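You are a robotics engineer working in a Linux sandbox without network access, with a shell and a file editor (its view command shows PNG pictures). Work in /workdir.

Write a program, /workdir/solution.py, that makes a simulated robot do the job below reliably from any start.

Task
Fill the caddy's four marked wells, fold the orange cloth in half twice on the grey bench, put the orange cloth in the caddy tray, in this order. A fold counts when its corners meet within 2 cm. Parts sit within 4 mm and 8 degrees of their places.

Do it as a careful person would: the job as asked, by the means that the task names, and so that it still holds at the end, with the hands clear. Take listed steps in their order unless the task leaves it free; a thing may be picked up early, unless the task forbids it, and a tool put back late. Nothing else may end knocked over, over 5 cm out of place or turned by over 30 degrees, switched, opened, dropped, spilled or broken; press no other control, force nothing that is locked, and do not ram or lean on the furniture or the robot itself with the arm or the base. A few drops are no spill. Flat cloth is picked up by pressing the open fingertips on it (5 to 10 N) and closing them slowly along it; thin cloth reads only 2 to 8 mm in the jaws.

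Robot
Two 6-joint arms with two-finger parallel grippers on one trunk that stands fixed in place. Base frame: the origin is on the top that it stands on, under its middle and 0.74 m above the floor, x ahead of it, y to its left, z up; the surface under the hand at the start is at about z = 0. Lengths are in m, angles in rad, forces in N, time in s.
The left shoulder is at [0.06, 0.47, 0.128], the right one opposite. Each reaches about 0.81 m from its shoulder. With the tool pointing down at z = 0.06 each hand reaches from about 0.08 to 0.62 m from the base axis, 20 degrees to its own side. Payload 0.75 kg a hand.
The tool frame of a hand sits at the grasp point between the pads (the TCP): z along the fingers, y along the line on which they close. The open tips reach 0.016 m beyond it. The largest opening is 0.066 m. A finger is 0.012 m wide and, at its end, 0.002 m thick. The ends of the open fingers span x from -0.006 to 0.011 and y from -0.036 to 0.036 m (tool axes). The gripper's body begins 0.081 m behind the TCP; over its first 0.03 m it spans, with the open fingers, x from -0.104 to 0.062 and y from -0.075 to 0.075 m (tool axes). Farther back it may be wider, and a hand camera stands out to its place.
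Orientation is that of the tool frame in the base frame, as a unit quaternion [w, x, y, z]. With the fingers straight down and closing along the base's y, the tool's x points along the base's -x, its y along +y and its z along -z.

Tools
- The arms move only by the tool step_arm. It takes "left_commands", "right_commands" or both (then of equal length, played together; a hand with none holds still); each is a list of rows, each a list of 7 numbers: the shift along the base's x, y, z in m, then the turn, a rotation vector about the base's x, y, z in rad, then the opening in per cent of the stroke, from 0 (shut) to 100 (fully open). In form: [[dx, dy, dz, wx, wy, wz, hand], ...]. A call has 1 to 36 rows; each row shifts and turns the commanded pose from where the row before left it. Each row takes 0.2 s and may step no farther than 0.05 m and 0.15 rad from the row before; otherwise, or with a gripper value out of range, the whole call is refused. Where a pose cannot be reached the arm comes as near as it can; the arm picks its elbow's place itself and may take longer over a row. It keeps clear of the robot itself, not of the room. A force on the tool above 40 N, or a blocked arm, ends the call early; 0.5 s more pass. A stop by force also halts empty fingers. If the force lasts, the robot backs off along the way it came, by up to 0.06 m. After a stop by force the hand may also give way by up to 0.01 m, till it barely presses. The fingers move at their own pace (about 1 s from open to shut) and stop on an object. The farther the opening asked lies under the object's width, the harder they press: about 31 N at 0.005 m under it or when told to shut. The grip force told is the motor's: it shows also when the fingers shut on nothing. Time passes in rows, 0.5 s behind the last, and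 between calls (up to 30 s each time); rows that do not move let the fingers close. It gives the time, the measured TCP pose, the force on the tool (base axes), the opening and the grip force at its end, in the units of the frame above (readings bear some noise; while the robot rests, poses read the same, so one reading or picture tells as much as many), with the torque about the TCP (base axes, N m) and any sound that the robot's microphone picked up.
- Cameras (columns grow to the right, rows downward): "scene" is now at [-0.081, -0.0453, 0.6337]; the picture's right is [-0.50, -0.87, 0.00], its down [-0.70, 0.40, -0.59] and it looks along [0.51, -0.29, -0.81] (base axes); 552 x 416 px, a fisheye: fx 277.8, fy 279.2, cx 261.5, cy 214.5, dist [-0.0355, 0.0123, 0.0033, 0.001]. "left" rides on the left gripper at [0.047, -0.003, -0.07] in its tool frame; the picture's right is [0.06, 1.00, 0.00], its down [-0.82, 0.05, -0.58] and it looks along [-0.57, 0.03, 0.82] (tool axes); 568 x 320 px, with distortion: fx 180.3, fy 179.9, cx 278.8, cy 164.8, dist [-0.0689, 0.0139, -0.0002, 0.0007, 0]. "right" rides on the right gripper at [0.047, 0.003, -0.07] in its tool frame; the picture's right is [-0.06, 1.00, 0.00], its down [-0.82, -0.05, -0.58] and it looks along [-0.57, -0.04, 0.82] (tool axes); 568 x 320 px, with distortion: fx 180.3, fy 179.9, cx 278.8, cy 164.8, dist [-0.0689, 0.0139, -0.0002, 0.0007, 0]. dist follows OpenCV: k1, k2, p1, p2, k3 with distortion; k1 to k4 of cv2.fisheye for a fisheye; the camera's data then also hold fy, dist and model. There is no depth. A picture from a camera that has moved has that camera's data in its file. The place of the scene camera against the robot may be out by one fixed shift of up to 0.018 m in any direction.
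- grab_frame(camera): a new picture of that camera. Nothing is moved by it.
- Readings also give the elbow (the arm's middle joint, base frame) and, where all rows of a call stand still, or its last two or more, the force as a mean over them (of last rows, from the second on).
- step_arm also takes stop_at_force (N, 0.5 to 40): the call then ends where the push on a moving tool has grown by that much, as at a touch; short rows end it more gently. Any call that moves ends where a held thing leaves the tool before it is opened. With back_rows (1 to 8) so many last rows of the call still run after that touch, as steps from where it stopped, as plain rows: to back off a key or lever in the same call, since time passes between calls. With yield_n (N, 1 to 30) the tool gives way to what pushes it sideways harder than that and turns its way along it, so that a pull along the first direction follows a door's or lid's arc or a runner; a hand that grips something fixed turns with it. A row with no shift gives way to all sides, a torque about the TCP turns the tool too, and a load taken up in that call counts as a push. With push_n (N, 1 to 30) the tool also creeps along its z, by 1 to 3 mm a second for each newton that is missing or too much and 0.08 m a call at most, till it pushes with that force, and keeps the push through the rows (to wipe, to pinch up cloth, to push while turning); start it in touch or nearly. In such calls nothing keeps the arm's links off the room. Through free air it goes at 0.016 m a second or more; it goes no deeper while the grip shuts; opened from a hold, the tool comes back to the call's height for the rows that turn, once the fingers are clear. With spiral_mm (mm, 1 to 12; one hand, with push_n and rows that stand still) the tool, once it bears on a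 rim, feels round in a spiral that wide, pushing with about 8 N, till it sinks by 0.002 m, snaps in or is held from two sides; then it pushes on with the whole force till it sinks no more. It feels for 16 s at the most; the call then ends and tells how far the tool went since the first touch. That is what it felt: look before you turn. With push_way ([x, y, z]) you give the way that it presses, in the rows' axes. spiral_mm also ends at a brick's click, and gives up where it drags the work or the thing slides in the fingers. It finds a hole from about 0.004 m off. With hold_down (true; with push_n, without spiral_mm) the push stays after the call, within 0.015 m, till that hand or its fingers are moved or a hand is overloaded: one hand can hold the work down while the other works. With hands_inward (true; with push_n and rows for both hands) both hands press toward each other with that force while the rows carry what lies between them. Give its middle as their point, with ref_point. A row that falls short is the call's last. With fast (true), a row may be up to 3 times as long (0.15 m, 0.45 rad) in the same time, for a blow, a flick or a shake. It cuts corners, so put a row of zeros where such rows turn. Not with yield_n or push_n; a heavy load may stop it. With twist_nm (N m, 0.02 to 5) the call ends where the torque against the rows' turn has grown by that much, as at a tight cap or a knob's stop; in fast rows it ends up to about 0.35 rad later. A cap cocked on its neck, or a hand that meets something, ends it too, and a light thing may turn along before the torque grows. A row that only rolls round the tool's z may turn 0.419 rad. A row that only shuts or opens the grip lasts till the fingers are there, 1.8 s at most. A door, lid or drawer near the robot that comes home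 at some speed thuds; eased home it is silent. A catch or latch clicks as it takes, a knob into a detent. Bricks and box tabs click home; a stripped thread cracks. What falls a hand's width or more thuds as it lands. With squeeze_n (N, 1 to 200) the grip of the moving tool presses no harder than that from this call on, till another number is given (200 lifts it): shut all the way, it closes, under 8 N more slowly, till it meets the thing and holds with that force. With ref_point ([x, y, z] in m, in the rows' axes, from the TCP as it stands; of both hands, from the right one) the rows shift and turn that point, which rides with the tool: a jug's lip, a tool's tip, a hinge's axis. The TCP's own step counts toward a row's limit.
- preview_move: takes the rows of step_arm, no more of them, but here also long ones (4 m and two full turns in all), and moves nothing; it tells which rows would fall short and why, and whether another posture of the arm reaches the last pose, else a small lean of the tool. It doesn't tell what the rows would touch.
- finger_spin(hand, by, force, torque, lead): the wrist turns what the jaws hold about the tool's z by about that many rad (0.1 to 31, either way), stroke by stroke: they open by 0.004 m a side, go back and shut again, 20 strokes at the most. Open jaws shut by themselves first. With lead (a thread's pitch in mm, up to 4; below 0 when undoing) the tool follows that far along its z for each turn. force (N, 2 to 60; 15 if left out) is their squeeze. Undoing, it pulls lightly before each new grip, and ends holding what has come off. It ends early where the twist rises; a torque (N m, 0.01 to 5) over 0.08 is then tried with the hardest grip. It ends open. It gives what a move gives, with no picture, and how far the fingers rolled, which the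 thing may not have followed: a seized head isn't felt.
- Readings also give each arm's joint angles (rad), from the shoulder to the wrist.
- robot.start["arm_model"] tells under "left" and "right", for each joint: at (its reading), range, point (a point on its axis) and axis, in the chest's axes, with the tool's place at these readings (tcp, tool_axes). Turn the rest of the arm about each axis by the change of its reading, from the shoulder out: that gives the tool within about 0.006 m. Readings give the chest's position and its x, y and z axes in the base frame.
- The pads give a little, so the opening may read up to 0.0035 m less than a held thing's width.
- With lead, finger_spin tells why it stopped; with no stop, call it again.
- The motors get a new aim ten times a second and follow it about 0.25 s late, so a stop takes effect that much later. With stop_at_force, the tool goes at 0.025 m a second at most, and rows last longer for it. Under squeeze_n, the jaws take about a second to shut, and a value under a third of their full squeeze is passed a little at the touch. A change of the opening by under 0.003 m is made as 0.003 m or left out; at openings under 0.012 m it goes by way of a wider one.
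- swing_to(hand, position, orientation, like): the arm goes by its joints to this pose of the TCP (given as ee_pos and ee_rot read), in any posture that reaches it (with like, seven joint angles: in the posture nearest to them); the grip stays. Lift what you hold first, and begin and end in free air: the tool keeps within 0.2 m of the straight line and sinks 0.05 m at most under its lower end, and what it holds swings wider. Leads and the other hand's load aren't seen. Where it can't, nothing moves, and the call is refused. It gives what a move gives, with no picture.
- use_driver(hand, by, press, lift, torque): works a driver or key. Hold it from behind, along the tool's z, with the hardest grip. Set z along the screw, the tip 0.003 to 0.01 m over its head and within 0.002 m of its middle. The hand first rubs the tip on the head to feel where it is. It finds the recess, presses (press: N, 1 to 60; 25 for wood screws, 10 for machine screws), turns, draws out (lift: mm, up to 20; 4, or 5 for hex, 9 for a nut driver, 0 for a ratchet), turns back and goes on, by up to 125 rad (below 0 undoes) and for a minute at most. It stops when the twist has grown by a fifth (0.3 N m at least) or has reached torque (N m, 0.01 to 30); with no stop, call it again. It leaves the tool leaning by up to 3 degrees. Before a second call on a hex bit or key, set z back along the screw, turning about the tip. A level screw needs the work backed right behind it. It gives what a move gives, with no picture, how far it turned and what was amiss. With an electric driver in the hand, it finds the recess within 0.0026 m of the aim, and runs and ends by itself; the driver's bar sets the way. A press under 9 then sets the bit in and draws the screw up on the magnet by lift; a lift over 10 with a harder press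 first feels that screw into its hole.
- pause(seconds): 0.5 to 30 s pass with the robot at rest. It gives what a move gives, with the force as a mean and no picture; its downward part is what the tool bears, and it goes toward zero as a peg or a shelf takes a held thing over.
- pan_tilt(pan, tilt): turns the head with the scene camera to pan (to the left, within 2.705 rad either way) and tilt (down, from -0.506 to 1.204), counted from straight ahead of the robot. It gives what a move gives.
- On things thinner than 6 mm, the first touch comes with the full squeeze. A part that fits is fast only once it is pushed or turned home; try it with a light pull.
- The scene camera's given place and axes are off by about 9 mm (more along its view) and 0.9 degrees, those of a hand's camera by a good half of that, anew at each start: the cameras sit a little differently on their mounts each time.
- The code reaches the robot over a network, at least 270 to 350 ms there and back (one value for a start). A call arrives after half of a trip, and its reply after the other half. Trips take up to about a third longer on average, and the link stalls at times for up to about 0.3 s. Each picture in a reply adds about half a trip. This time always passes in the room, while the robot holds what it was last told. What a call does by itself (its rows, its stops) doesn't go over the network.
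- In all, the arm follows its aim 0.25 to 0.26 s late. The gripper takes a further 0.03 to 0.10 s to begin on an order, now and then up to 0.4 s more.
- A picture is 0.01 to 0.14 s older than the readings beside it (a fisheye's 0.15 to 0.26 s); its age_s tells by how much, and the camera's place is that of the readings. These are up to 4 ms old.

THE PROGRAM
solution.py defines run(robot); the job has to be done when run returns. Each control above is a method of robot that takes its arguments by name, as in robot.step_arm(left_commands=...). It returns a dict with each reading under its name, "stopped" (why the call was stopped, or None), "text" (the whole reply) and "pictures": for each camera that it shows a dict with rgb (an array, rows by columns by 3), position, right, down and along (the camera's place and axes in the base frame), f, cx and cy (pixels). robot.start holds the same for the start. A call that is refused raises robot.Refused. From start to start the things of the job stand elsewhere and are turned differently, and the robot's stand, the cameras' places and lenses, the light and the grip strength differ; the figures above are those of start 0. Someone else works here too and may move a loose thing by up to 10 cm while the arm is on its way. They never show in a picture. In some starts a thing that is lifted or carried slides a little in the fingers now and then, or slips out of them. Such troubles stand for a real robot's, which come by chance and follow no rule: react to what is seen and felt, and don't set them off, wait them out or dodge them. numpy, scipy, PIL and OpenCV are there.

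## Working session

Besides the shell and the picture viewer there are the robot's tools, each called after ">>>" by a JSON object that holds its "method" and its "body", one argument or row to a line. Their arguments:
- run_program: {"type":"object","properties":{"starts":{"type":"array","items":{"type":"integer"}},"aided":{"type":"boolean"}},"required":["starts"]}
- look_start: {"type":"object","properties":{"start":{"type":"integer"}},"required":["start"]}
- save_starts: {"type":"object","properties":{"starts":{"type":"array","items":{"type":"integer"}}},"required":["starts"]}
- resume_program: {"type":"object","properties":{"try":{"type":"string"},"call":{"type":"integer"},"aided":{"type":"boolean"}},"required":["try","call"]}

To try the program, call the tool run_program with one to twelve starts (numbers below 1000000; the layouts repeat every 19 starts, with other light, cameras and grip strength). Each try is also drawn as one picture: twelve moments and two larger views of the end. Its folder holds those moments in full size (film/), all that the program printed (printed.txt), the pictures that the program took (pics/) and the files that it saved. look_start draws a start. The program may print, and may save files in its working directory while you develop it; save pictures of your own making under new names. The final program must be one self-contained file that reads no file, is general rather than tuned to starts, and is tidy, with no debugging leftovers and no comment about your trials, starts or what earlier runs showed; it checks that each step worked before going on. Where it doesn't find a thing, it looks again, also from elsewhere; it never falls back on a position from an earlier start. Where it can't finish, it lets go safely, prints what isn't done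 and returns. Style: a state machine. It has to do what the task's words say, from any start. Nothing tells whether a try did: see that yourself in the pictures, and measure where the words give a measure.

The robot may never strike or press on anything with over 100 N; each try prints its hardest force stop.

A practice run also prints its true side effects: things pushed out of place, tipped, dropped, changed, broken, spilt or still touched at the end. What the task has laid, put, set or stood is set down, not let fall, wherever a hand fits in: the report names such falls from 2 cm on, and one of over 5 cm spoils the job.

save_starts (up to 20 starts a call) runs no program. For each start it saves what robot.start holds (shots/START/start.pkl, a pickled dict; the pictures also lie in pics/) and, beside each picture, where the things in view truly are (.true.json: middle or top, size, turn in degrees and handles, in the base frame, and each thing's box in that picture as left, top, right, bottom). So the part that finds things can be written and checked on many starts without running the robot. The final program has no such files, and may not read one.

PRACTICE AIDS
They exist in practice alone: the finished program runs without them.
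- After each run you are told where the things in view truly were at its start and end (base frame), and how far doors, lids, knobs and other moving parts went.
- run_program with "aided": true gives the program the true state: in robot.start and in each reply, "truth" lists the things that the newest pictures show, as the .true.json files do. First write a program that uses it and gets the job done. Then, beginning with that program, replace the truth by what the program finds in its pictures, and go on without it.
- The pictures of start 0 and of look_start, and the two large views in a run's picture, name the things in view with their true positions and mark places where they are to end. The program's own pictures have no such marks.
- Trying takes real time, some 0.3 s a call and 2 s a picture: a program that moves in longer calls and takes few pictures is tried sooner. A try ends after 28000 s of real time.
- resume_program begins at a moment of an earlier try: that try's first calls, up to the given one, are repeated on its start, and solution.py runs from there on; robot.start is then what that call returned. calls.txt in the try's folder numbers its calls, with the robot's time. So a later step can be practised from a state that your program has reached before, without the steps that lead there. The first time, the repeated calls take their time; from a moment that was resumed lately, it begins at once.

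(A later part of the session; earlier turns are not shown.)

```bash
cd /workdir; ls; wc -l dev/*.py; cat dev/p9_fold.py
```

```text
dev
dev_021
dev_026
pics
runs
shots
solution.py
start0
tmp
    28 dev/e1.py
    33 dev/e2.py
   116 dev/lib0.py
   226 dev/p1_base.py
   338 dev/p2_vision.py
   205 dev/p3_arms.py
    68 dev/p4_parts.py
   125 dev/p5_cloth.py
    46 dev/p7_dbg.py
   424 dev/p8_job.py
   346 dev/p9_fold.py
    42 dev/x_cr.py
    15 dev/x_drop.py
   223 dev/x_fold.py
    63 dev/x_pinch.py
    56 dev/x_rel.py
     9 dev/x_res.py
  2363 total
# ---------------------------------------------------------------- the cloth's part of the job

AHEAD, LEFT = way(0.0), way(np.pi / 2)
NEAR, FAR = 0.22, 0.62      # the ends of the lane along which the cloth is worked
# Ways of the fingertips that hold the cloth, as x and height: to hang it up, to lay its lower half down
# away from the robot, to come back over that half, and to lay all of it down toward the robot.
HANG = ((0.19, 0.31), (0.19, 0.29))
TRAIL = ((0.19, 0.27), (0.25, 0.24), (0.34, 0.215), (0.44, 0.125), (0.47, 0.11))
RETURN = ((0.43, 0.125), (0.38, 0.1), (0.35, 0.055))
SPREAD = ((0.54, 0.31), (0.54, 0.27), (0.42, 0.22), (0.26, 0.06), (0.21, 0.02), (0.205, 0.012))
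CLOTH_TRIES = 14

# To bring an edge's middle to a goal, facing a way: the cloth swings about a point tail behind the edge and is
# pressed inset behind it, with the jaws at that angle to it.
Lead = namedtuple("Lead", "edge goal facing tail inset jaws")


class Job(Wells):

    def __init__(self, robot):
        super().__init__(robot)
        self.tilts = {hand: [] for hand in HANDS}
        self.drift = np.zeros(3)        # where the hands find the cloth against where the scene camera has it
        self.lane = None
        self.outline = self.plans = self.lead = self.hold = self.targets = None
        self.creases = []               # for each fold made, the way that its crease faces

    # ------------------------------------------------------------ shared steps

    def see_cloth(self):
        """Takes the cloth's outline from the scene camera, and finds the strip of bench that has most room for it."""
        view = self.overview()
        self.map_clutter(view, but_cloth=True)
        view.free = ~np.any([part.cover(view, pose, 0.01) for part, pose in self.parts.items()], 0)
        view.origin = view.origin + self.drift
        self.outline = Outline(view, np.array([0.36, 0.12, 0.0]), 0.36, 0.002)
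        show(self.outline, self.outline.corners(), name="s")  #D
        self.clutter[:, :2] += self.drift[:2]
        self.place_caddy(Caddy(self.caddy.origin + self.drift, self.caddy.axes))
        obstacles = self.obstacles()
        beside = obstacles[(obstacles[:, 0] > 0.15) & (obstacles[:, 0] < 0.54)]
        ys = np.arange(0.0, 0.17, 0.005)
        room = (np.abs(beside[:, 1] - ys[:, None]) - beside[:, 2]).min(1)
        self.lane = ys[np.argmax(np.minimum(room, 0.2) - 0.01 * ys)]
        log("lane", self.lane, room.max(), self.drift)  #D

    def see_corner(self, hand, corner, reach):
        """The corner as a hand's camera shows it, within reach of where it was expected."""
        outline = Outline(self.arms.look(hand), corner.tip, 0.11, 0.001)
        found = [c for c in outline.corners(0.035)
                 if np.linalg.norm(c.tip - corner.tip) < reach and c.inward @ corner.inward > 0.7]
        show(outline, found, [corner.tip], "h")  #D
        if not found:
            raise Setback("the cloth's corner is not where it was")
        return max(found, key=lambda c: c.score - np.linalg.norm(c.tip - corner.tip) / reach)

    def sight(self, plans):
        """Looks at each hand's corner from two heights. How the corner seems to shift tells how the hand truly leans."""
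        arms, paths, sighted = self.arms, {}, {}
        for hand, plan in plans.items():
            arms.opening[hand] = STROKE
            goal = (pinch_at(plan.corner, plan.axes) + 0.1 * plan.axes[:, 2] / plan.axes[2, 2], plan.axes)
            poses = route(hand, arms.pose[hand], goal, hand_points(STROKE), self.obstacles())
            paths[hand] = poses + poses[-1:] * (4 - len(poses))
        arms.move(paths, 0.045)
        far = {hand: (self.see_corner(hand, plan.corner, 0.05), arms.pose[hand][0][2]) for hand, plan in plans.items()}
        axes = {hand: turn(np.cross(plan.corner.inward, far[hand][0].inward) * (len(self.creases) == 0)) @ plan.axes
                for hand, plan in plans.items()}
        arms.move({hand: [(pinch_at(far[hand][0], axes[hand]) + 0.025 * UP, axes[hand])] for hand in plans}, 0.025, 1.0)
        for hand, (before, height) in far.items():
            corner = self.see_corner(hand, before, 0.02)
            slope = (before.tip - corner.tip) / (height - arms.pose[hand][0][2])
            across = axes[hand][:, 1] @ turn(outward(hand, corner.tip) * UP)
            if min(before.score, corner.score) > 0.4 and np.linalg.norm(slope) < 0.15:
                self.tilts[hand].append((across, slope @ axes[hand][:, 1]))
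            tilt = self.tilt(hand, corner.tip, axes[hand])
            log("corner", hand, round(before.score, 2), round(corner.score, 2), corner.tip, "off", (1000 * (corner.tip - plans[hand].corner.tip)).round(), "vis %.1f used %.1f" % (np.degrees(slope @ axes[hand][:, 1]), np.degrees(tilt @ axes[hand][:, 1])), "true", near_truth(corner.tip))  #D
            corner = corner._replace(tip=corner.tip - 0.025 * tilt)
            sighted[hand] = Pinch(plans[hand].cost, corner, turn(np.cross(tilt, UP)) @ axes[hand])
        self.drift += 0.5 * np.mean([sighted[hand].corner.tip - plans[hand].corner.tip for hand in plans], 0)
        return sighted

    def tilt(self, hand, point, axes):
        """How a hand truly leans along the line of its jaws, from its sightings; later ones count more."""
        rows = np.array([np.r_[across[:2], slope] for across, slope in self.tilts[hand]]).reshape(-1, 3)
        rows = np.vstack([rows * 0.7 ** np.arange(len(rows))[::-1, None], 0.15 * np.eye(2, 3)])
        across = axes[:, 1] @ turn(outward(hand, point) * UP)
        return np.linalg.lstsq(rows[:, :2], rows[:, 2], rcond=None)[0] @ across[:2] * axes[:, 1]

    def pinch(self, poses):
        """Sweeps the cloth up between the fingertips of each of the hands, and lifts it."""
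        arms = self.arms
        goals = {hand: tcp + 0.007 * UP for hand, (tcp, _) in poses.items()}
        arms.opening.update({hand: JAWS for hand in poses})
        arms.move({hand: [(goals[hand], axes)] for hand, (_, axes) in poses.items()}, 0.01, 1.0)
        arms.settle(goals, np.zeros(3), np.array([0.003, 0.003, 0.006]))
        arms.touch(poses, 7)
        for hand in poses: log("touch", hand, (1000 * (arms.pose[hand][0] - poses[hand][0]) @ poses[hand][1]).round(1))  #D
        for ramp in ((*np.linspace(JAWS, 0.012, 8)[1:], 0.0), (0.0,), (0.0,)):
            try:
                arms.press({hand: ramp for hand in poses}, 7)
                break
            except Setback:
                pass
        arms.shift({hand: 0.04 * UP for hand in poses}, 0.015)
        for hand in poses: log("PINCH", hand, arms.gap(hand), arms.squeeze(hand), near_truth(arms.point(hand, TIP)))  #D
        self.check_hold(poses)

    def check_hold(self, hands):
        if not all(self.arms.gap(hand) > 0.0006 and self.arms.squeeze(hand) > 2.5 for hand in hands):
            raise Setback("the cloth is not in the fingers")

    def let_go(self, hands):
        self.arms.grip({hand: 0.035 for hand in hands}, 3)
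        self.arms.shift({hand: 0.06 * UP for hand in hands}, 0.03)

    def slide(self, hand, poses, force):
        """Presses the fingertips on the cloth at the first pose and draws it along through the others."""
        arms = self.arms
        arms.move({hand: [(poses[0][0] + 0.009 * UP, poses[0][1])]}, 0.02, 1.0)
        arms.touch([hand], force)
        height = arms.aim[hand][0][2]
        arms.move({hand: [(level(point, height), axes) for point, axes in poses[1:]]}, 0.015, 0.0,
                  push_n=force, push_way=[0, 0, -1])
        arms.aim[hand] = arms.pose[hand]
        arms.shift({hand: 0.08 * UP}, 0.03)

    def carry_edge(self, stations, step, **options):
        """Takes the edge that both hands hold along the lane, through stations of x and height."""
        self.arms.move({hand: [(np.array([x, self.lane, z]) + offset - axes @ TIP, axes) for x, z in stations]
                        for hand, (offset, axes) in self.hold.items()}, step, **options)
        self.check_hold(HANDS)

    # ------------------------------------------------------------ deciding what the cloth needs

    def survey_cloth(self):
        self.tries["cloth"] += 1
        self.see_cloth()
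        log("AREA", round(self.outline.area / SIDE ** 2, 2), len(self.creases), [(round(s.flaw, 1), round(1000 * s.span)) for s in self.outline.sides()], [(round(e.flaw, 1), round(np.degrees(bearing(e.out)))) for e in sorted(self.outline.hems(), key=first)[:2]]); T("survey")  #D
        if self.tries["cloth"] > CLOTH_TRIES:
            return None
        return (self.judge_open, self.judge_strip, self.judge_square)[len(self.creases)]

    def judge_open(self):
        """A cloth that shows a whole side is taken up by it; any other is dragged open."""
        hems = sorted((edge for edge in self.outline.hems() if edge.flaw < 3.5), key=first)
        if any(map(self.can_lift, hems)):
            return self.lift_cloth
        if not hems:
            return self.drag_cloth
        edge = min(hems, key=lambda edge: edge.flaw + edge.out[0] - 8 * edge.middle[0])
        tail = edge.middle - 0.225 * edge.out
        goal = np.array([np.clip(tail[0] - 0.28, 0.15, NEAR), self.lane, 0.0])
        self.lead = Lead(edge, goal, -AHEAD, 0.225, 0.035, 0.0)
        return self.turn_cloth

    def judge_strip(self):
        """The strip is folded from the end that, facing the robot, has the first crease on the right."""
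        sides = self.outline.sides()
        if not sides:
            return None
        edge = max(sides, key=lambda side: side.out @ np.cross(self.creases[0], UP))
        if self.can_lift(edge):
            return self.lift_cloth
        self.lead = Lead(edge, np.array([NEAR + 0.03, self.lane, 0.0]), -AHEAD, SIDE / 2, SIDE / 2, np.pi / 2)
        return self.turn_cloth

    def can_lift(self, edge):
        """Whether both hands can take an edge where it lies; if so, notes how."""
        self.plans = pinch_pair(edge, self.obstacles()) if edge.out[0] < -0.45 else None
        if self.plans: log("PAIR", [(round(p.cost, 1), round(np.degrees(bearing(np.cross(p.axes[:, 1], UP)))), round(np.degrees(np.arccos(-p.axes[2, 2])))) for p in self.plans.values()])  #D
        return self.plans is not None

    def judge_square(self):
        """The folded cloth is brought up beside the tray, its last crease first."""
        sides = self.outline.sides()
        if not sides:
            return None
        edge = max(sides, key=lambda side: side.out @ self.creases[1])
        pull = self.caddy.axes[:, 0] * -np.sign(self.caddy.axes[1, 0])
        self.lead = Lead(edge, level(self.caddy.at(Caddy.TRAY)) - 0.17 * pull, pull, SIDE / 4, SIDE / 4, np.pi / 2)
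        ready = edge.out @ pull > 0.95 and np.linalg.norm(edge.middle - self.lead.goal) < 0.04
        return self.carry_cloth if ready else self.turn_cloth

    # ------------------------------------------------------------ working the cloth

    def drag_cloth(self):
        """Drags a corner along the bench to an end of the lane, which draws the cloth open."""
        arms, hand, middle, options = self.arms, "left", self.outline.middle, []
        for corner, x in product(self.outline.corners(), (0.13, FAR)):
            goal = np.array([x, self.lane, 0.0])
            gain = np.linalg.norm(goal - middle) - np.linalg.norm(corner.tip - middle)
            out = unit(corner.tip - middle) @ unit(goal - middle)
            options.append((2 * (1 - out) ** 2 - 5 * corner.score - 50 * gain, corner, goal))
        _, corner, goal = min(options, key=first)
        log("DRAG", corner, goal)  #D
        plan = Pinch(0.0, corner, tool_axes(outward(hand, corner.tip)))
        try:
            plan = self.sight({hand: plan})[hand]
        except Setback:
            pass
        spot = pinch_at(plan.corner, plan.axes)
        arms.opening[hand] = 0.004
        arms.move({hand: [(spot + 0.05 * UP, plan.axes)]}, 0.02, 1.0, rest=4)
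        self.slide(hand, [(spot, plan.axes), (goal, plan.axes)], 5)
        return self.survey_cloth

    def turn_cloth(self):
        """Presses the open fingers on an edge and leads it round to a place, as one leads a trailer."""
        (edge, goal, facing, tail, inset, jaws), obstacles, options = self.lead, self.obstacles(), []
        angle = wrap(bearing(facing) - bearing(edge.out))
        outs = np.array([turn(share * angle * UP) @ edge.out for share in np.linspace(0, 1, 7)])
        axle = edge.middle - tail * edge.out
        trip = goal - tail * facing - axle
        pulls = np.r_[0, np.cumsum(np.maximum(0.2, outs[1:] @ unit(trip)) ** 2)]
        spots = axle + trip * pulls[:, None] / pulls[-1] + (tail - inset) * outs
        for hand, flip, lean in product(HANDS, (jaws, jaws + np.pi), (0.0, 0.3, -0.3, 0.55, -0.55)):
            poses = []
            for spot, out in zip(spots, outs):
                axes = tool_axes(bearing(out) + flip, lean)
                axes = turn(np.cross(self.tilt(hand, spot, axes), UP)) @ axes
                poses.append((spot - axes @ TIP, axes))
            spins = np.array([spin_of(hand, pose) for pose in poses])
            costs = [min(room_cost(hand, *pose, obstacles), 20) for pose in poses]
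            options.append((max(costs) + np.mean(costs) + 2 * lean ** 2 + 50 * (np.abs(np.diff(spins)).max() > 3), hand, poses))
        cost, hand, poses = min(options, key=first)
        log("TURN", round(np.degrees(angle)), hand, round(cost, 1), spots[0], trip)  #D
        self.arms.opening[hand] = STROKE
        self.travel(hand, (poses[0][0] + 0.06 * UP, poses[0][1]))
        self.slide(hand, poses, 8)
        self.creases = [turn(angle * UP) @ crease for crease in self.creases]
        return self.survey_cloth

    def lift_cloth(self):
        """Pinches both corners of the edge and peels the cloth off the bench."""
        plans = self.sight(self.plans)
        T("before")  #D
        self.pinch({hand: (pinch_at(plan.corner, plan.axes), plan.axes) for hand, plan in plans.items()})
        left, right = (self.arms.point(hand, TIP) for hand in HANDS)
        square = turn(wrap(np.pi / 2 - bearing(left - right)) * UP)
        self.hold = {hand: (side * np.linalg.norm(left - right) / 2 * LEFT, square @ plans[hand].axes)
                     for hand, side in zip(HANDS, (1, -1))}
        self.carry_edge([((left[0] + right[0]) / 2 + 0.06, 0.18)], 0.025)
        self.tries["lay"] = 0
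        return self.lay_half

    def lay_half(self):
        """Lays the hanging cloth's lower half face down, and looks whether its corners have come to lie flat."""
        arms = self.arms
        self.tries["lay"] += 1
        self.carry_edge(HANG, 0.035, rest=6)
        T("hang")  #D
        self.carry_edge(TRAIL + RETURN, 0.02)
        T("short")  #D
        try:
            self.targets = {hand: self.see_corner(hand, Corner(1.0, level(arms.point(hand, TIP)) - 0.04 * AHEAD,
                                                               unit(AHEAD - unit(offset))), 0.06)
                            for hand, (offset, _) in self.hold.items()}
            span = np.linalg.norm(self.targets["left"].tip - self.targets["right"].tip)
            log("LOWER", round(1000 * span), [(round(c.score, 2), near_truth(c.tip)) for c in self.targets.values()])  #D
            if abs(span - SIDE / 2 ** len(self.creases)) < 0.015 and min(c.score for c in self.targets.values()) > 0.3:
                return self.close_fold
        except Setback:
            pass
        self.carry_edge(RETURN[::-1], 0.03)
        if self.creases and self.tries["lay"] >= 3:
            return self.lay_half if self.tries["lay"] < 4 else self.spread_cloth
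        return self.lay_half if self.tries["lay"] < 3 else self.spread_cloth

    def spread_cloth(self):
        """Lays all of the hanging cloth down toward the robot."""
        self.carry_edge(SPREAD[:1], 0.035, rest=6)
        self.carry_edge(SPREAD[1:], 0.02)
        self.let_go(HANDS)
        return self.survey_cloth

    def close_fold(self):
        """Sets the held corners down on those of the lower half."""
        arms = self.arms
        spots = {hand: corner.tip + self.short * corner.inward for hand, corner in self.targets.items()}
        arms.move({hand: [(spots[hand] + 0.03 * UP + 0.008 * AHEAD - axes @ TIP, axes)]
                   for hand, (_, axes) in self.hold.items()}, 0.012, 1.0)
        for hand in HANDS:
            corner = self.see_corner(hand, self.targets[hand], 0.02) if self.relook else self.targets[hand]
            log("relook", hand, round(corner.score, 2), (1000 * (corner.tip - self.targets[hand].tip)).round())  #D
            self.targets[hand], spots[hand] = corner, corner.tip + self.short * corner.inward
        arms.move({hand: [(spots[hand] + 0.012 * UP - axes @ TIP, axes)] for hand, (_, axes) in self.hold.items()}, 0.01, 1.0)
        arms.settle({hand: spots[hand] + 0.012 * UP for hand in HANDS}, TIP, np.array([0.002, 0.002, 0.004]))
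        T("down"); log("  tips", [arms.point(h, TIP) for h in HANDS], [arms.gap(h) for h in HANDS], [c.tip for c in self.targets.values()])  #D
        for h in HANDS: snap(arms.look(h), "w")  #D
        self.let_go(HANDS)
        for h in HANDS: snap(arms.look(h), "w")  #D
        self.creases.append(AHEAD)
        T("FOLD%d" % len(self.creases))  #D
        return self.survey_cloth

    short, relook = 0.012, False

    def carry_cloth(self):
        """Pinches the folded cloth's spine and draws it over the tray's wall."""
        arms, hand, edge, pull = self.arms, "right", self.lead.edge, self.lead.facing
        tray, obstacles = level(self.caddy.at(Caddy.TRAY)), self.obstacles()
        middle, end = edge.middle, tray + 0.06 * pull
        cost, flip, lean = min((2 * lean ** 2 + sum(
            room_cost(hand, spot - axes @ TIP, axes, obstacles[obstacles[:, 3] > 0.03]) for spot in (middle, end)), flip, lean)
            for flip, lean in product((np.pi / 2, -np.pi / 2), (0.0, 0.2, -0.2, 0.4, -0.4, 0.6))
            for axes in [tool_axes(bearing(pull) + flip, lean)])
        log("CARRY", tray, pull, cost, flip, lean)  #D
        axes = tool_axes(bearing(edge.out) + flip, lean)
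        arms.opening[hand] = STROKE
        self.travel(hand, (middle + 0.08 * axes[:, 2] / axes[2, 2] - axes @ TIP, axes))
        outline = Outline(arms.look(hand), middle, 0.16, 0.001)
        show(outline, outline.corners(), [middle], "h")  #D
        near = outline.points[outline.seen & (np.abs(np.cross(edge.out, outline.points - middle)[:, 2]) < 0.03)]
        middle = middle + ((near - middle) @ edge.out).max() * edge.out
        axes = turn(np.cross(self.tilt(hand, middle, axes), UP)) @ axes
        T("before")  #D
        self.pinch({hand: (middle - 0.012 * edge.out - axes @ TIP, axes)})
        axes = turn(wrap(bearing(pull) - bearing(edge.out)) * UP) @ axes
        for point in (tray - 0.12 * pull + 0.05 * UP, tray + 0.05 * UP, end + 0.035 * UP, end + 0.018 * UP):
            arms.move({hand: [(point - axes @ TIP, axes)]}, 0.012, 1.0)
            snap(arms.look("scene"), "v"); T("carry")  #D
        self.let_go([hand])
        snap(arms.look(hand), "w")  #D
        snap(self.overview(), "v"); T("END")  #D
        return None

    def free_cloth(self):
        self.let_go(HANDS)
        return self.survey_cloth

    def run(self, state=None):
        state = state or self.survey
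        while state and self.tries["setback"] < 6:
            log("== STATE", state.__name__, self.arms.reply["t"], self.move and self.move.part.name)  #D
            try:
                state = state()
            except Setback as setback:
                log("SETBACK", setback)  #D
                self.tries["setback"] += 1
                state = self.free_cloth if self.tries["cloth"] else self.recover


def run(robot):
    robot = Spy(robot)  #D
    Job(robot).run()
```

```bash
cd /workdir; cat dev/p5_cloth.py
```

```text
# ---------------------------------------------------------------- the cloth

SIDE = 0.275                # length of the cloth's edges
INSET = 0.018               # a corner is pinched this far in along its diagonal
JAWS = 0.063                # opening at which a pinch begins

Corner = namedtuple("Corner", "score tip inward")
Edge = namedtuple("Edge", "flaw left right middle span out")      # its corners as one sees them from outside
Pinch = namedtuple("Pinch", "cost corner axes")


def fit_line(points):
    """The middle of the points, their direction from the first to the last, and how far they stray from it."""
    middle = points.mean(0)
    _, spread, axes = np.linalg.svd(points - middle, full_matrices=False)
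    return middle, axes[0] * np.sign(axes[0] @ (points[-1] - points[0])), spread[1] / np.sqrt(len(points))


def crossing(a, along_a, b, along_b):
    return a + along_a * np.cross(b - a, along_b)[2] / (np.cross(along_a, along_b)[2] + 1e-12)


class Outline:
    """The cloth's outline on the bench as one picture shows it, counter-clockwise in even steps."""

    STEP = 0.002

    def __init__(self, view, middle, half, cell):
        self.plan = plan = Plan(middle, half, cell, 0.002)
        orange = np.uint8(plan.lay(view, view.mask("orange", 1.2) & view.free) > 0.5)
        contours = cv2.findContours(orange, cv2.RETR_EXTERNAL, cv2.CHAIN_APPROX_NONE)[0]
        contour = max(contours, key=cv2.contourArea, default=np.zeros((1, 1, 2), np.int32))
        self.area = cv2.contourArea(contour) * cell ** 2
        if self.area < 3e-4:
            raise Setback("the cloth is not in sight")
        points = gaussian_filter1d(plan.place(contour[::-1, 0]), 1.0, axis=0, mode="wrap")
        length = np.r_[0, np.cumsum(np.linalg.norm(np.diff(points, axis=0), axis=1))]
        steps = np.arange(0, length[-1], self.STEP)
        self.points = np.c_[np.interp(steps, length, points[:, 0]), np.interp(steps, length, points[:, 1]), 0 * steps]
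        clear = cv2.erode(np.uint8(view.free), np.ones((7, 7), np.uint8), borderValue=0)
        self.seen = view.holds(clear, view.project(self.points))
        self.seen &= np.abs(self.points - middle)[:, :2].max(1) < half - 3 * cell
        self.middle = level(plan.place(np.argwhere(plan.fill(self.points))[:, ::-1].mean(0)))
        self.view = view  #D

    def arm(self, index, side, length):
        """The outline that leads off a point to one side, as far as it is seen."""
        indices = (index + side * np.arange(2, int(length / self.STEP))) % len(self.points)
        return self.points[indices[np.cumprod(self.seen[indices]) > 0]]

    def corners(self, length=0.045):
        """The outline's tips, in its order; the score is near 1 for a sharp right angle between straight edges."""
        ahead, behind = (unit(np.roll(self.points, shift, axis=0) - self.points) for shift in (-7, 7))
        bend = np.arctan2(np.cross(-behind, ahead)[:, 2], (-behind * ahead).sum(1))
        corners = []
        for index in np.flatnonzero((bend > 0.6) & (bend == maximum_filter1d(bend, 13, mode="wrap")) & self.seen):
            arms = [self.arm(index, side, length) for side in (1, -1)]
            if min(map(len, arms)) < 6:
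                continue
            (a, along_a, stray_a), (b, along_b, stray_b) = map(fit_line, arms)
            tip, angle = crossing(a, along_a, b, along_b), np.arccos(np.clip(along_a @ along_b, -1, 1))
            blunt = np.linalg.norm(tip - self.points[index])
            flaws = np.array([(angle - 1.53) / 0.3, stray_a / 0.002, stray_b / 0.002, blunt / 0.007])
            tip = tip if blunt < 0.006 else self.points[index]
            corners.append(Corner(1 / (1 + flaws @ flaws), tip, unit(along_a + along_b)))
        return corners

    def edge(self, left, right):
        """The outline from one corner to another; the flaw is near 0 for a straight edge between square corners."""
        start, end = (np.linalg.norm(self.points - corner.tip, axis=1).argmin() for corner in (left, right))
        points = np.roll(self.points, -start, axis=0)[:(end - start) % len(self.points) + 1]
        along = unit(right.tip - left.tip)
        out = np.cross(along, UP)
        bow = np.abs((points - left.tip) @ out).max()
        slants = np.arccos(np.clip([along @ left.inward, -along @ right.inward], -1, 1))
        flaw = (bow / 0.015) ** 2 + (((slants - 0.75) / 0.25) ** 2).sum() + 0.3 * (1 / left.score + 1 / right.score - 2)
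        return Edge(flaw, left, right, (left.tip + right.tip) / 2, np.linalg.norm(right.tip - left.tip), out)

    def hems(self):
        """The edges that may be a whole side of the cloth."""
        edges = [self.edge(*pair) for pair in permutations(self.corners(), 2)]
        return [edge._replace(flaw=edge.flaw + ((edge.span - SIDE) / 0.015) ** 2) for edge in edges]

    def sides(self):
        """The edges of the largest figure with four of the corners, or none."""
        figures = combinations(self.corners(), 4)
        best = max(figures, key=lambda c: np.cross(c[2].tip - c[0].tip, c[3].tip - c[1].tip)[2], default=())
        return [self.edge(*pair) for pair in zip(best, best[1:] + best[:1])]


def pinch_at(corner, axes):
    """The TCP that has the fingertips on the bench at a corner, equally far from its two edges."""
    jaws = unit(level(axes[:, 1]))
    return corner.tip + INSET * (corner.inward + (jaws @ corner.inward) * jaws) - axes @ TIP


def room_cost(hand, tcp, axes, obstacles):
    """Lower for more room round the open hand and a more natural posture; infinite where it cannot be done."""
    if not (reachable(hand, tcp, axes, 0.58) and reachable(hand, tcp + 0.03 * UP, axes)):
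        return np.inf
    near = np.vstack([obstacles[np.linalg.norm(obstacles[:, :2] - tcp[:2], axis=1) < 0.22], POLE])
    room = clearance(tcp + hand_points(STROKE) @ axes.T, near)
    return 0.3 * spin_of(hand, (tcp, axes)) ** 2 + max(0.0, 0.02 - room) ** 2 / 1e-4 if room > 0.003 else np.inf


def pinches(hand, corner, obstacles):
    """The ways to pinch a corner, cheapest first: the camera over its tip, and both fingertips on the bench."""
    options = []
    for skew, lean in product((0.0, 0.2, -0.2), (0.0, 0.15, -0.15, 0.3, -0.3, 0.45, 0.6)):
        axes = tool_axes(bearing(corner.inward) + skew, lean)
        tcp = pinch_at(corner, axes)
        strain = 0.0 if reachable(hand, np.array([0.36, tcp[1], 0.1]), axes) else 0.5
        cost = 10 * skew ** 2 + 3 * lean ** 2 + strain + room_cost(hand, tcp, axes, obstacles)
        if np.isfinite(cost):
            options.append(Pinch(cost, corner, axes))
    return sorted(options, key=first)


def pinch_pair(edge, obstacles):
    """Pinches for both hands at an edge's corners, or None."""
    options = pinches("left", edge.left, obstacles), pinches("right", edge.right, obstacles)
    for pair in sorted(product(*options), key=lambda pair: pair[0].cost + pair[1].cost):
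        if pair[0].cost + pair[1].cost < 6 and apart(*((pinch_at(plan.corner, plan.axes), plan.axes) for plan in pair)):
            return dict(zip(HANDS, pair))
    return None
```

```bash
cd /workdir; cat dev/p3_arms.py
```

```text
# ---------------------------------------------------------------- the robot

class Setback(Exception):
    """A step did not go as planned."""


class Arms:
    """Moves the soft arms to absolute poses, closing the loop on their readings, and takes pictures."""

    def __init__(self, robot):
        self.robot, self.reply = robot, robot.start
        self.pose, self.opening, self.mount, self.offsets = {}, {}, {}, {}
        self.take(robot.start)
        self.aim = dict(self.pose)
        for hand in HANDS:
            tcp, axes = self.pose[hand]
            view = View(robot.start["pictures"][hand])
            self.opening[hand] = STROKE if self.gap(hand) > 0.05 else 0.0
            self.mount[hand] = ((view.origin - tcp) @ axes, view.axes @ axes)
            self.offsets[hand] = [finger_offset(view, tcp, axes, self.gap(hand))]

    def take(self, reply):
        self.reply = reply
        for hand in HANDS:
            w, x, y, z = reply[hand + "_ee_rot"]
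            self.pose[hand] = (np.array(reply[hand + "_ee_pos"], float), Rotation.from_quat([x, y, z, w]).as_matrix())

    def gap(self, hand):
        return self.reply[hand + "_finger_gap"]

    def squeeze(self, hand):
        return self.reply[hand + "_finger_force"]

    def point(self, hand, local):
        tcp, axes = self.pose[hand]
        return tcp + axes @ local

    def play(self, rows, **options):
        """Plays rows of (shift, turn, opening in m); a stop that was not asked for is a setback."""
        for begin in range(0, len(next(iter(rows.values()))), 36):
            commands = {hand + "_commands": [[*map(float, row[:6]), float(np.clip(100 * row[6] / STROKE, 0, 100))]
                                             for row in rows[hand][begin:begin + 36]] for hand in rows}
            self.take(self.robot.step_arm(**commands, **options))
            if self.reply["stopped"]:
                log("STOP", self.reply["stopped"])  #D
                self.aim.update({hand: self.pose[hand] for hand in rows})
                if "spiral_mm" in options:
                    return
                raise Setback(self.reply["stopped"])

    def move(self, paths, step=0.04, trust=0.5, rest=0, **options):
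        """Runs each hand through its list of poses. The share trust of the present lag is taken to last."""
        rows = {hand: [] for hand in paths}
        for hand in paths:
            (aim, axes), (tcp, read) = self.aim[hand], self.pose[hand]
            self.aim[hand] = (aim + trust * (tcp - aim), turn(trust * turn_between(axes, read)) @ axes)
        for goals in zip(*paths.values()):
            goals = [within_reach(hand, *goal) for hand, goal in zip(paths, goals)]
            legs = {hand: np.r_[goal - self.aim[hand][0], turn_between(self.aim[hand][1], axes)]
                    for hand, (goal, axes) in zip(paths, goals)}
            count = 1 + int(max(max(np.linalg.norm(leg[:3]) / step, np.linalg.norm(leg[3:]) / 0.14)
                                for leg in legs.values()))
            for hand, goal in zip(paths, goals):
                rows[hand] += [np.r_[legs[hand] / count, self.opening[hand]]] * count
                self.aim[hand] = goal
        for hand in paths:
            rows[hand] += [np.r_[np.zeros(6), self.opening[hand]]] * rest
        self.play(rows, **options)
        for hand in paths: log("   move", hand, self.aim[hand][0], "lag", (1000 * (self.pose[hand][0] - self.aim[hand][0])).round(1), np.degrees(turn_between(self.aim[hand][1], self.pose[hand][1])).round(1), "F", self.reply[hand + "_wrist_force"], self.gap(hand), self.squeeze(hand))  #D
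        if any(np.linalg.norm(self.aim[hand][0] - self.pose[hand][0]) > 0.05 for hand in paths):
            log(self.reply["text"])  #D
            self.aim.update({hand: self.pose[hand] for hand in paths})
            raise Setback("the arm fell short of its aim")

    def shift(self, shifts, step=0.04, **options):
        """Shifts the command of each hand by so much, whatever its lag."""
        self.move({hand: [(self.aim[hand][0] + by, self.aim[hand][1])] for hand, by in shifts.items()},
                  step=step, trust=0.0, **options)

    def jacobian(self, hand):
        """The shift and turn of the tool (rows) for a turn of each joint (columns)."""
        (tcp, axes), elbow = self.pose[hand], np.array(self.reply[hand + "_elbow"])
        wrist = tcp - WRIST_TO_TCP * axes[:, 2]
        fore, across = unit(wrist - elbow), way(outward(hand, wrist) + np.pi / 2)
        joints = ((UP, SHOULDER[hand]), (across, SHOULDER[hand]), (across, elbow),
                  (fore, wrist), (unit(np.cross(fore, axes[:, 2])), wrist), (axes[:, 2], wrist))
        return np.array([np.r_[np.cross(axis, tcp - point), axis] for axis, point in joints]).T

    def run_up(self, hand, by):
        """Poses to the command shifted by so much, with each joint arriving the way it turns when the tool sinks."""
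        jacobian, (aim, axes) = self.jacobian(hand), self.aim[hand]
        sides = np.sign(np.linalg.lstsq(jacobian, np.r_[-UP, 0, 0, 0], rcond=None)[0] + [0.2, 9, 0, 0.1, 0, 0.1])
        back = -jacobian @ (sides * SLACK)
        return [(aim + by + back[:3], turn(back[3:]) @ axes)] * 2 + [(aim + by, axes)]

    def settle(self, goals, local, tolerance, tries=3, run_up=False):
        """Nudges the hands until the point local (tool axes) of each reads at its goal.

        A run-up takes the play out of the joints, so that the hand can go on straight down from there."""
        for attempt in range(tries):
            misses = {hand: goal - self.point(hand, local) for hand, goal in goals.items()}
            log("   settle", [(1000 * m).round(1) for m in misses.values()])  #D
            if all(np.linalg.norm(miss / tolerance) < 1 for miss in misses.values()) and (attempt or not run_up):
                return
            misses = {hand: miss * min(1, 0.02 / np.linalg.norm(miss)) for hand, miss in misses.items()}
            if run_up:
                self.move({hand: self.run_up(hand, miss) for hand, miss in misses.items()}, 0.014, 0.0)
            else:
                self.shift(misses, 0.008)

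    def grip(self, openings, rows=1):
        """Changes the openings over so many rows."""
        self.work_jaws({hand: np.linspace(self.opening[hand], goal, rows + 1)[1:] for hand, goal in openings.items()})

    def work_jaws(self, ramps, **options):
        """Takes the jaws of each hand through a series of openings."""
        self.opening.update({hand: ramp[-1] for hand, ramp in ramps.items()})
        self.play({hand: [np.r_[np.zeros(6), opening] for opening in (*ramp, ramp[-1])]
                   for hand, ramp in ramps.items()}, **options)
        for hand in ramps: log("   grip", hand, self.gap(hand), self.squeeze(hand), self.pose[hand][0], self.reply[hand + "_wrist_force"])  #D

    def touch(self, hands, force):
        """Lets the hands sink until they press down with that force."""
        for _ in range(12):
            before = {hand: self.pose[hand][0][2] for hand in hands}
            self.press({hand: [self.opening[hand]] * 3 for hand in hands}, force)
            if all(before[hand] - self.pose[hand][0][2] < 0.003 for hand in hands):
                return
        raise Setback("the hand found nothing to rest on")

    def press(self, ramps, force, **options):
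        """Works the jaws while the hands keep pressing down."""
        try:
            self.work_jaws(ramps, push_n=force, push_way=[0, 0, -1], **options)
        finally:
            for hand in ramps:
                self.aim[hand] = (self.pose[hand][0] - (0 if self.reply["stopped"] else 0.008) * UP, self.aim[hand][1])

    def look(self, camera):
        """A picture; that of a hand has its mounting error taken out and the fingers marked."""
        view = View(self.robot.grab_frame(camera=camera)["pictures"][camera])
        if camera in HANDS:
            place, facing = self.mount[camera]
            axes = Rotation.from_matrix(view.axes.T @ facing).as_matrix()
            tcp, offsets = view.origin - axes @ place, self.offsets[camera]
            self.pose[camera] = (tcp, axes)
            if len(offsets) < 3 and self.gap(camera) > STROKE - 0.001:
                offsets.append(finger_offset(view, tcp, axes, self.gap(camera)))
                log("offsets", offsets)  #D
            view.origin = view.origin - axes @ max(offsets, key=lambda offset: offset[1])[0]
            view.free = ~finger_cover(view, tcp, axes, self.gap(camera))
        return view

    def head(self, pan, tilt):
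        self.take(self.robot.pan_tilt(pan=pan, tilt=tilt))


# ---------------------------------------------------------------- room for the hands

def hand_points(gap):
    """Points on the outside of a gripper with its camera (tool axes)."""
    sections = [(0.016, -0.002, 0.008, 0.002), (0.002, -0.008, 0.013, 0.007), (-0.012, -0.012, 0.016, 0.011),
                (-0.026, -0.016, 0.019, 0.016), (-0.04, -0.02, 0.023, 0.021), (-0.053, -0.024, 0.03, 0.034),
                (-0.07, -0.024, 0.03, 0.04)]
    fingers = [[x, side * (gap / 2 + y), z] for z, back, front, thick in sections
               for x in (back, front) for y in (0, thick) for side in (-1, 1)]
    body = [[x, y, -0.085] for x in np.linspace(-0.104, 0.062, 8) for y in np.linspace(-0.075, 0.075, 7)
            if x > -0.05 or abs(y) < 0.03]
    camera = [[x, y, z] for x, z in ((0.035, -0.06), (0.05, -0.062), (0.066, -0.08)) for y in (-0.022, 0, 0.022)]
    return np.array(fingers + body + camera)


def clearance(points, obstacles):
    """Least distance of points from the bench's back wall and from obstacles, rows of (x, y, radius, top)."""
    beside = np.linalg.norm(points[:, None, :2] - obstacles[:, :2], axis=2) - obstacles[:, 2]
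    above = points[:, 2:] - obstacles[:, 3]
    apart = np.where((beside > 0) & (above > 0), np.hypot(beside, above), np.maximum(beside, above))
    return min(apart.min(), WALL_X - points[:, 0].max())


def apart(left, right, margin=0.025):
    """Whether the two grippers keep clear of each other in these poses."""
    a, b = (tcp + hand_points(STROKE) @ axes.T for tcp, axes in (left, right))
    return np.linalg.norm(a[:, None] - b, axis=2).min() > margin


def spin_of(hand, pose):
    """How far the hand is turned from having its camera on the shoulder's side."""
    return wrap(bearing(np.cross(pose[1][:, 1], UP)) - outward(hand, pose[0]))


def route(hand, start, goal, points, obstacles, margin=0.025):
    """Poses up, across and down that keep points (tool axes) clear of the obstacles and the wrist within its roll."""
    stops, spins = [start, goal], (spin_of(hand, start), spin_of(hand, goal))
    if abs(spins[0] - spins[1]) > 1.5:
        middle = (start[0] + goal[0]) / 2
        stops.insert(1, (middle, tool_axes(outward(hand, middle) + np.mean(spins), 0.2, outward(hand, middle))))
    sweep = np.vstack([a[0] + t * (b[0] - a[0]) + points @ (turn(t * turn_between(a[1], b[1])) @ a[1]).T
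                       for a, b in zip(stops, stops[1:]) for t in np.linspace(0, 1, 14)])
    lift = max(0.0, margin - sweep[:, 2].min())
    for obstacle in obstacles[obstacles[:, 3] < TALL]:
        near = np.linalg.norm(sweep[:, :2] - obstacle[:2], axis=1) < obstacle[2] + margin
        lift = max(lift, obstacle[3] + margin - sweep[near, 2].min(initial=1.0))
    return [(point + lift * UP, axes) for point, axes in stops] + [goal]
```

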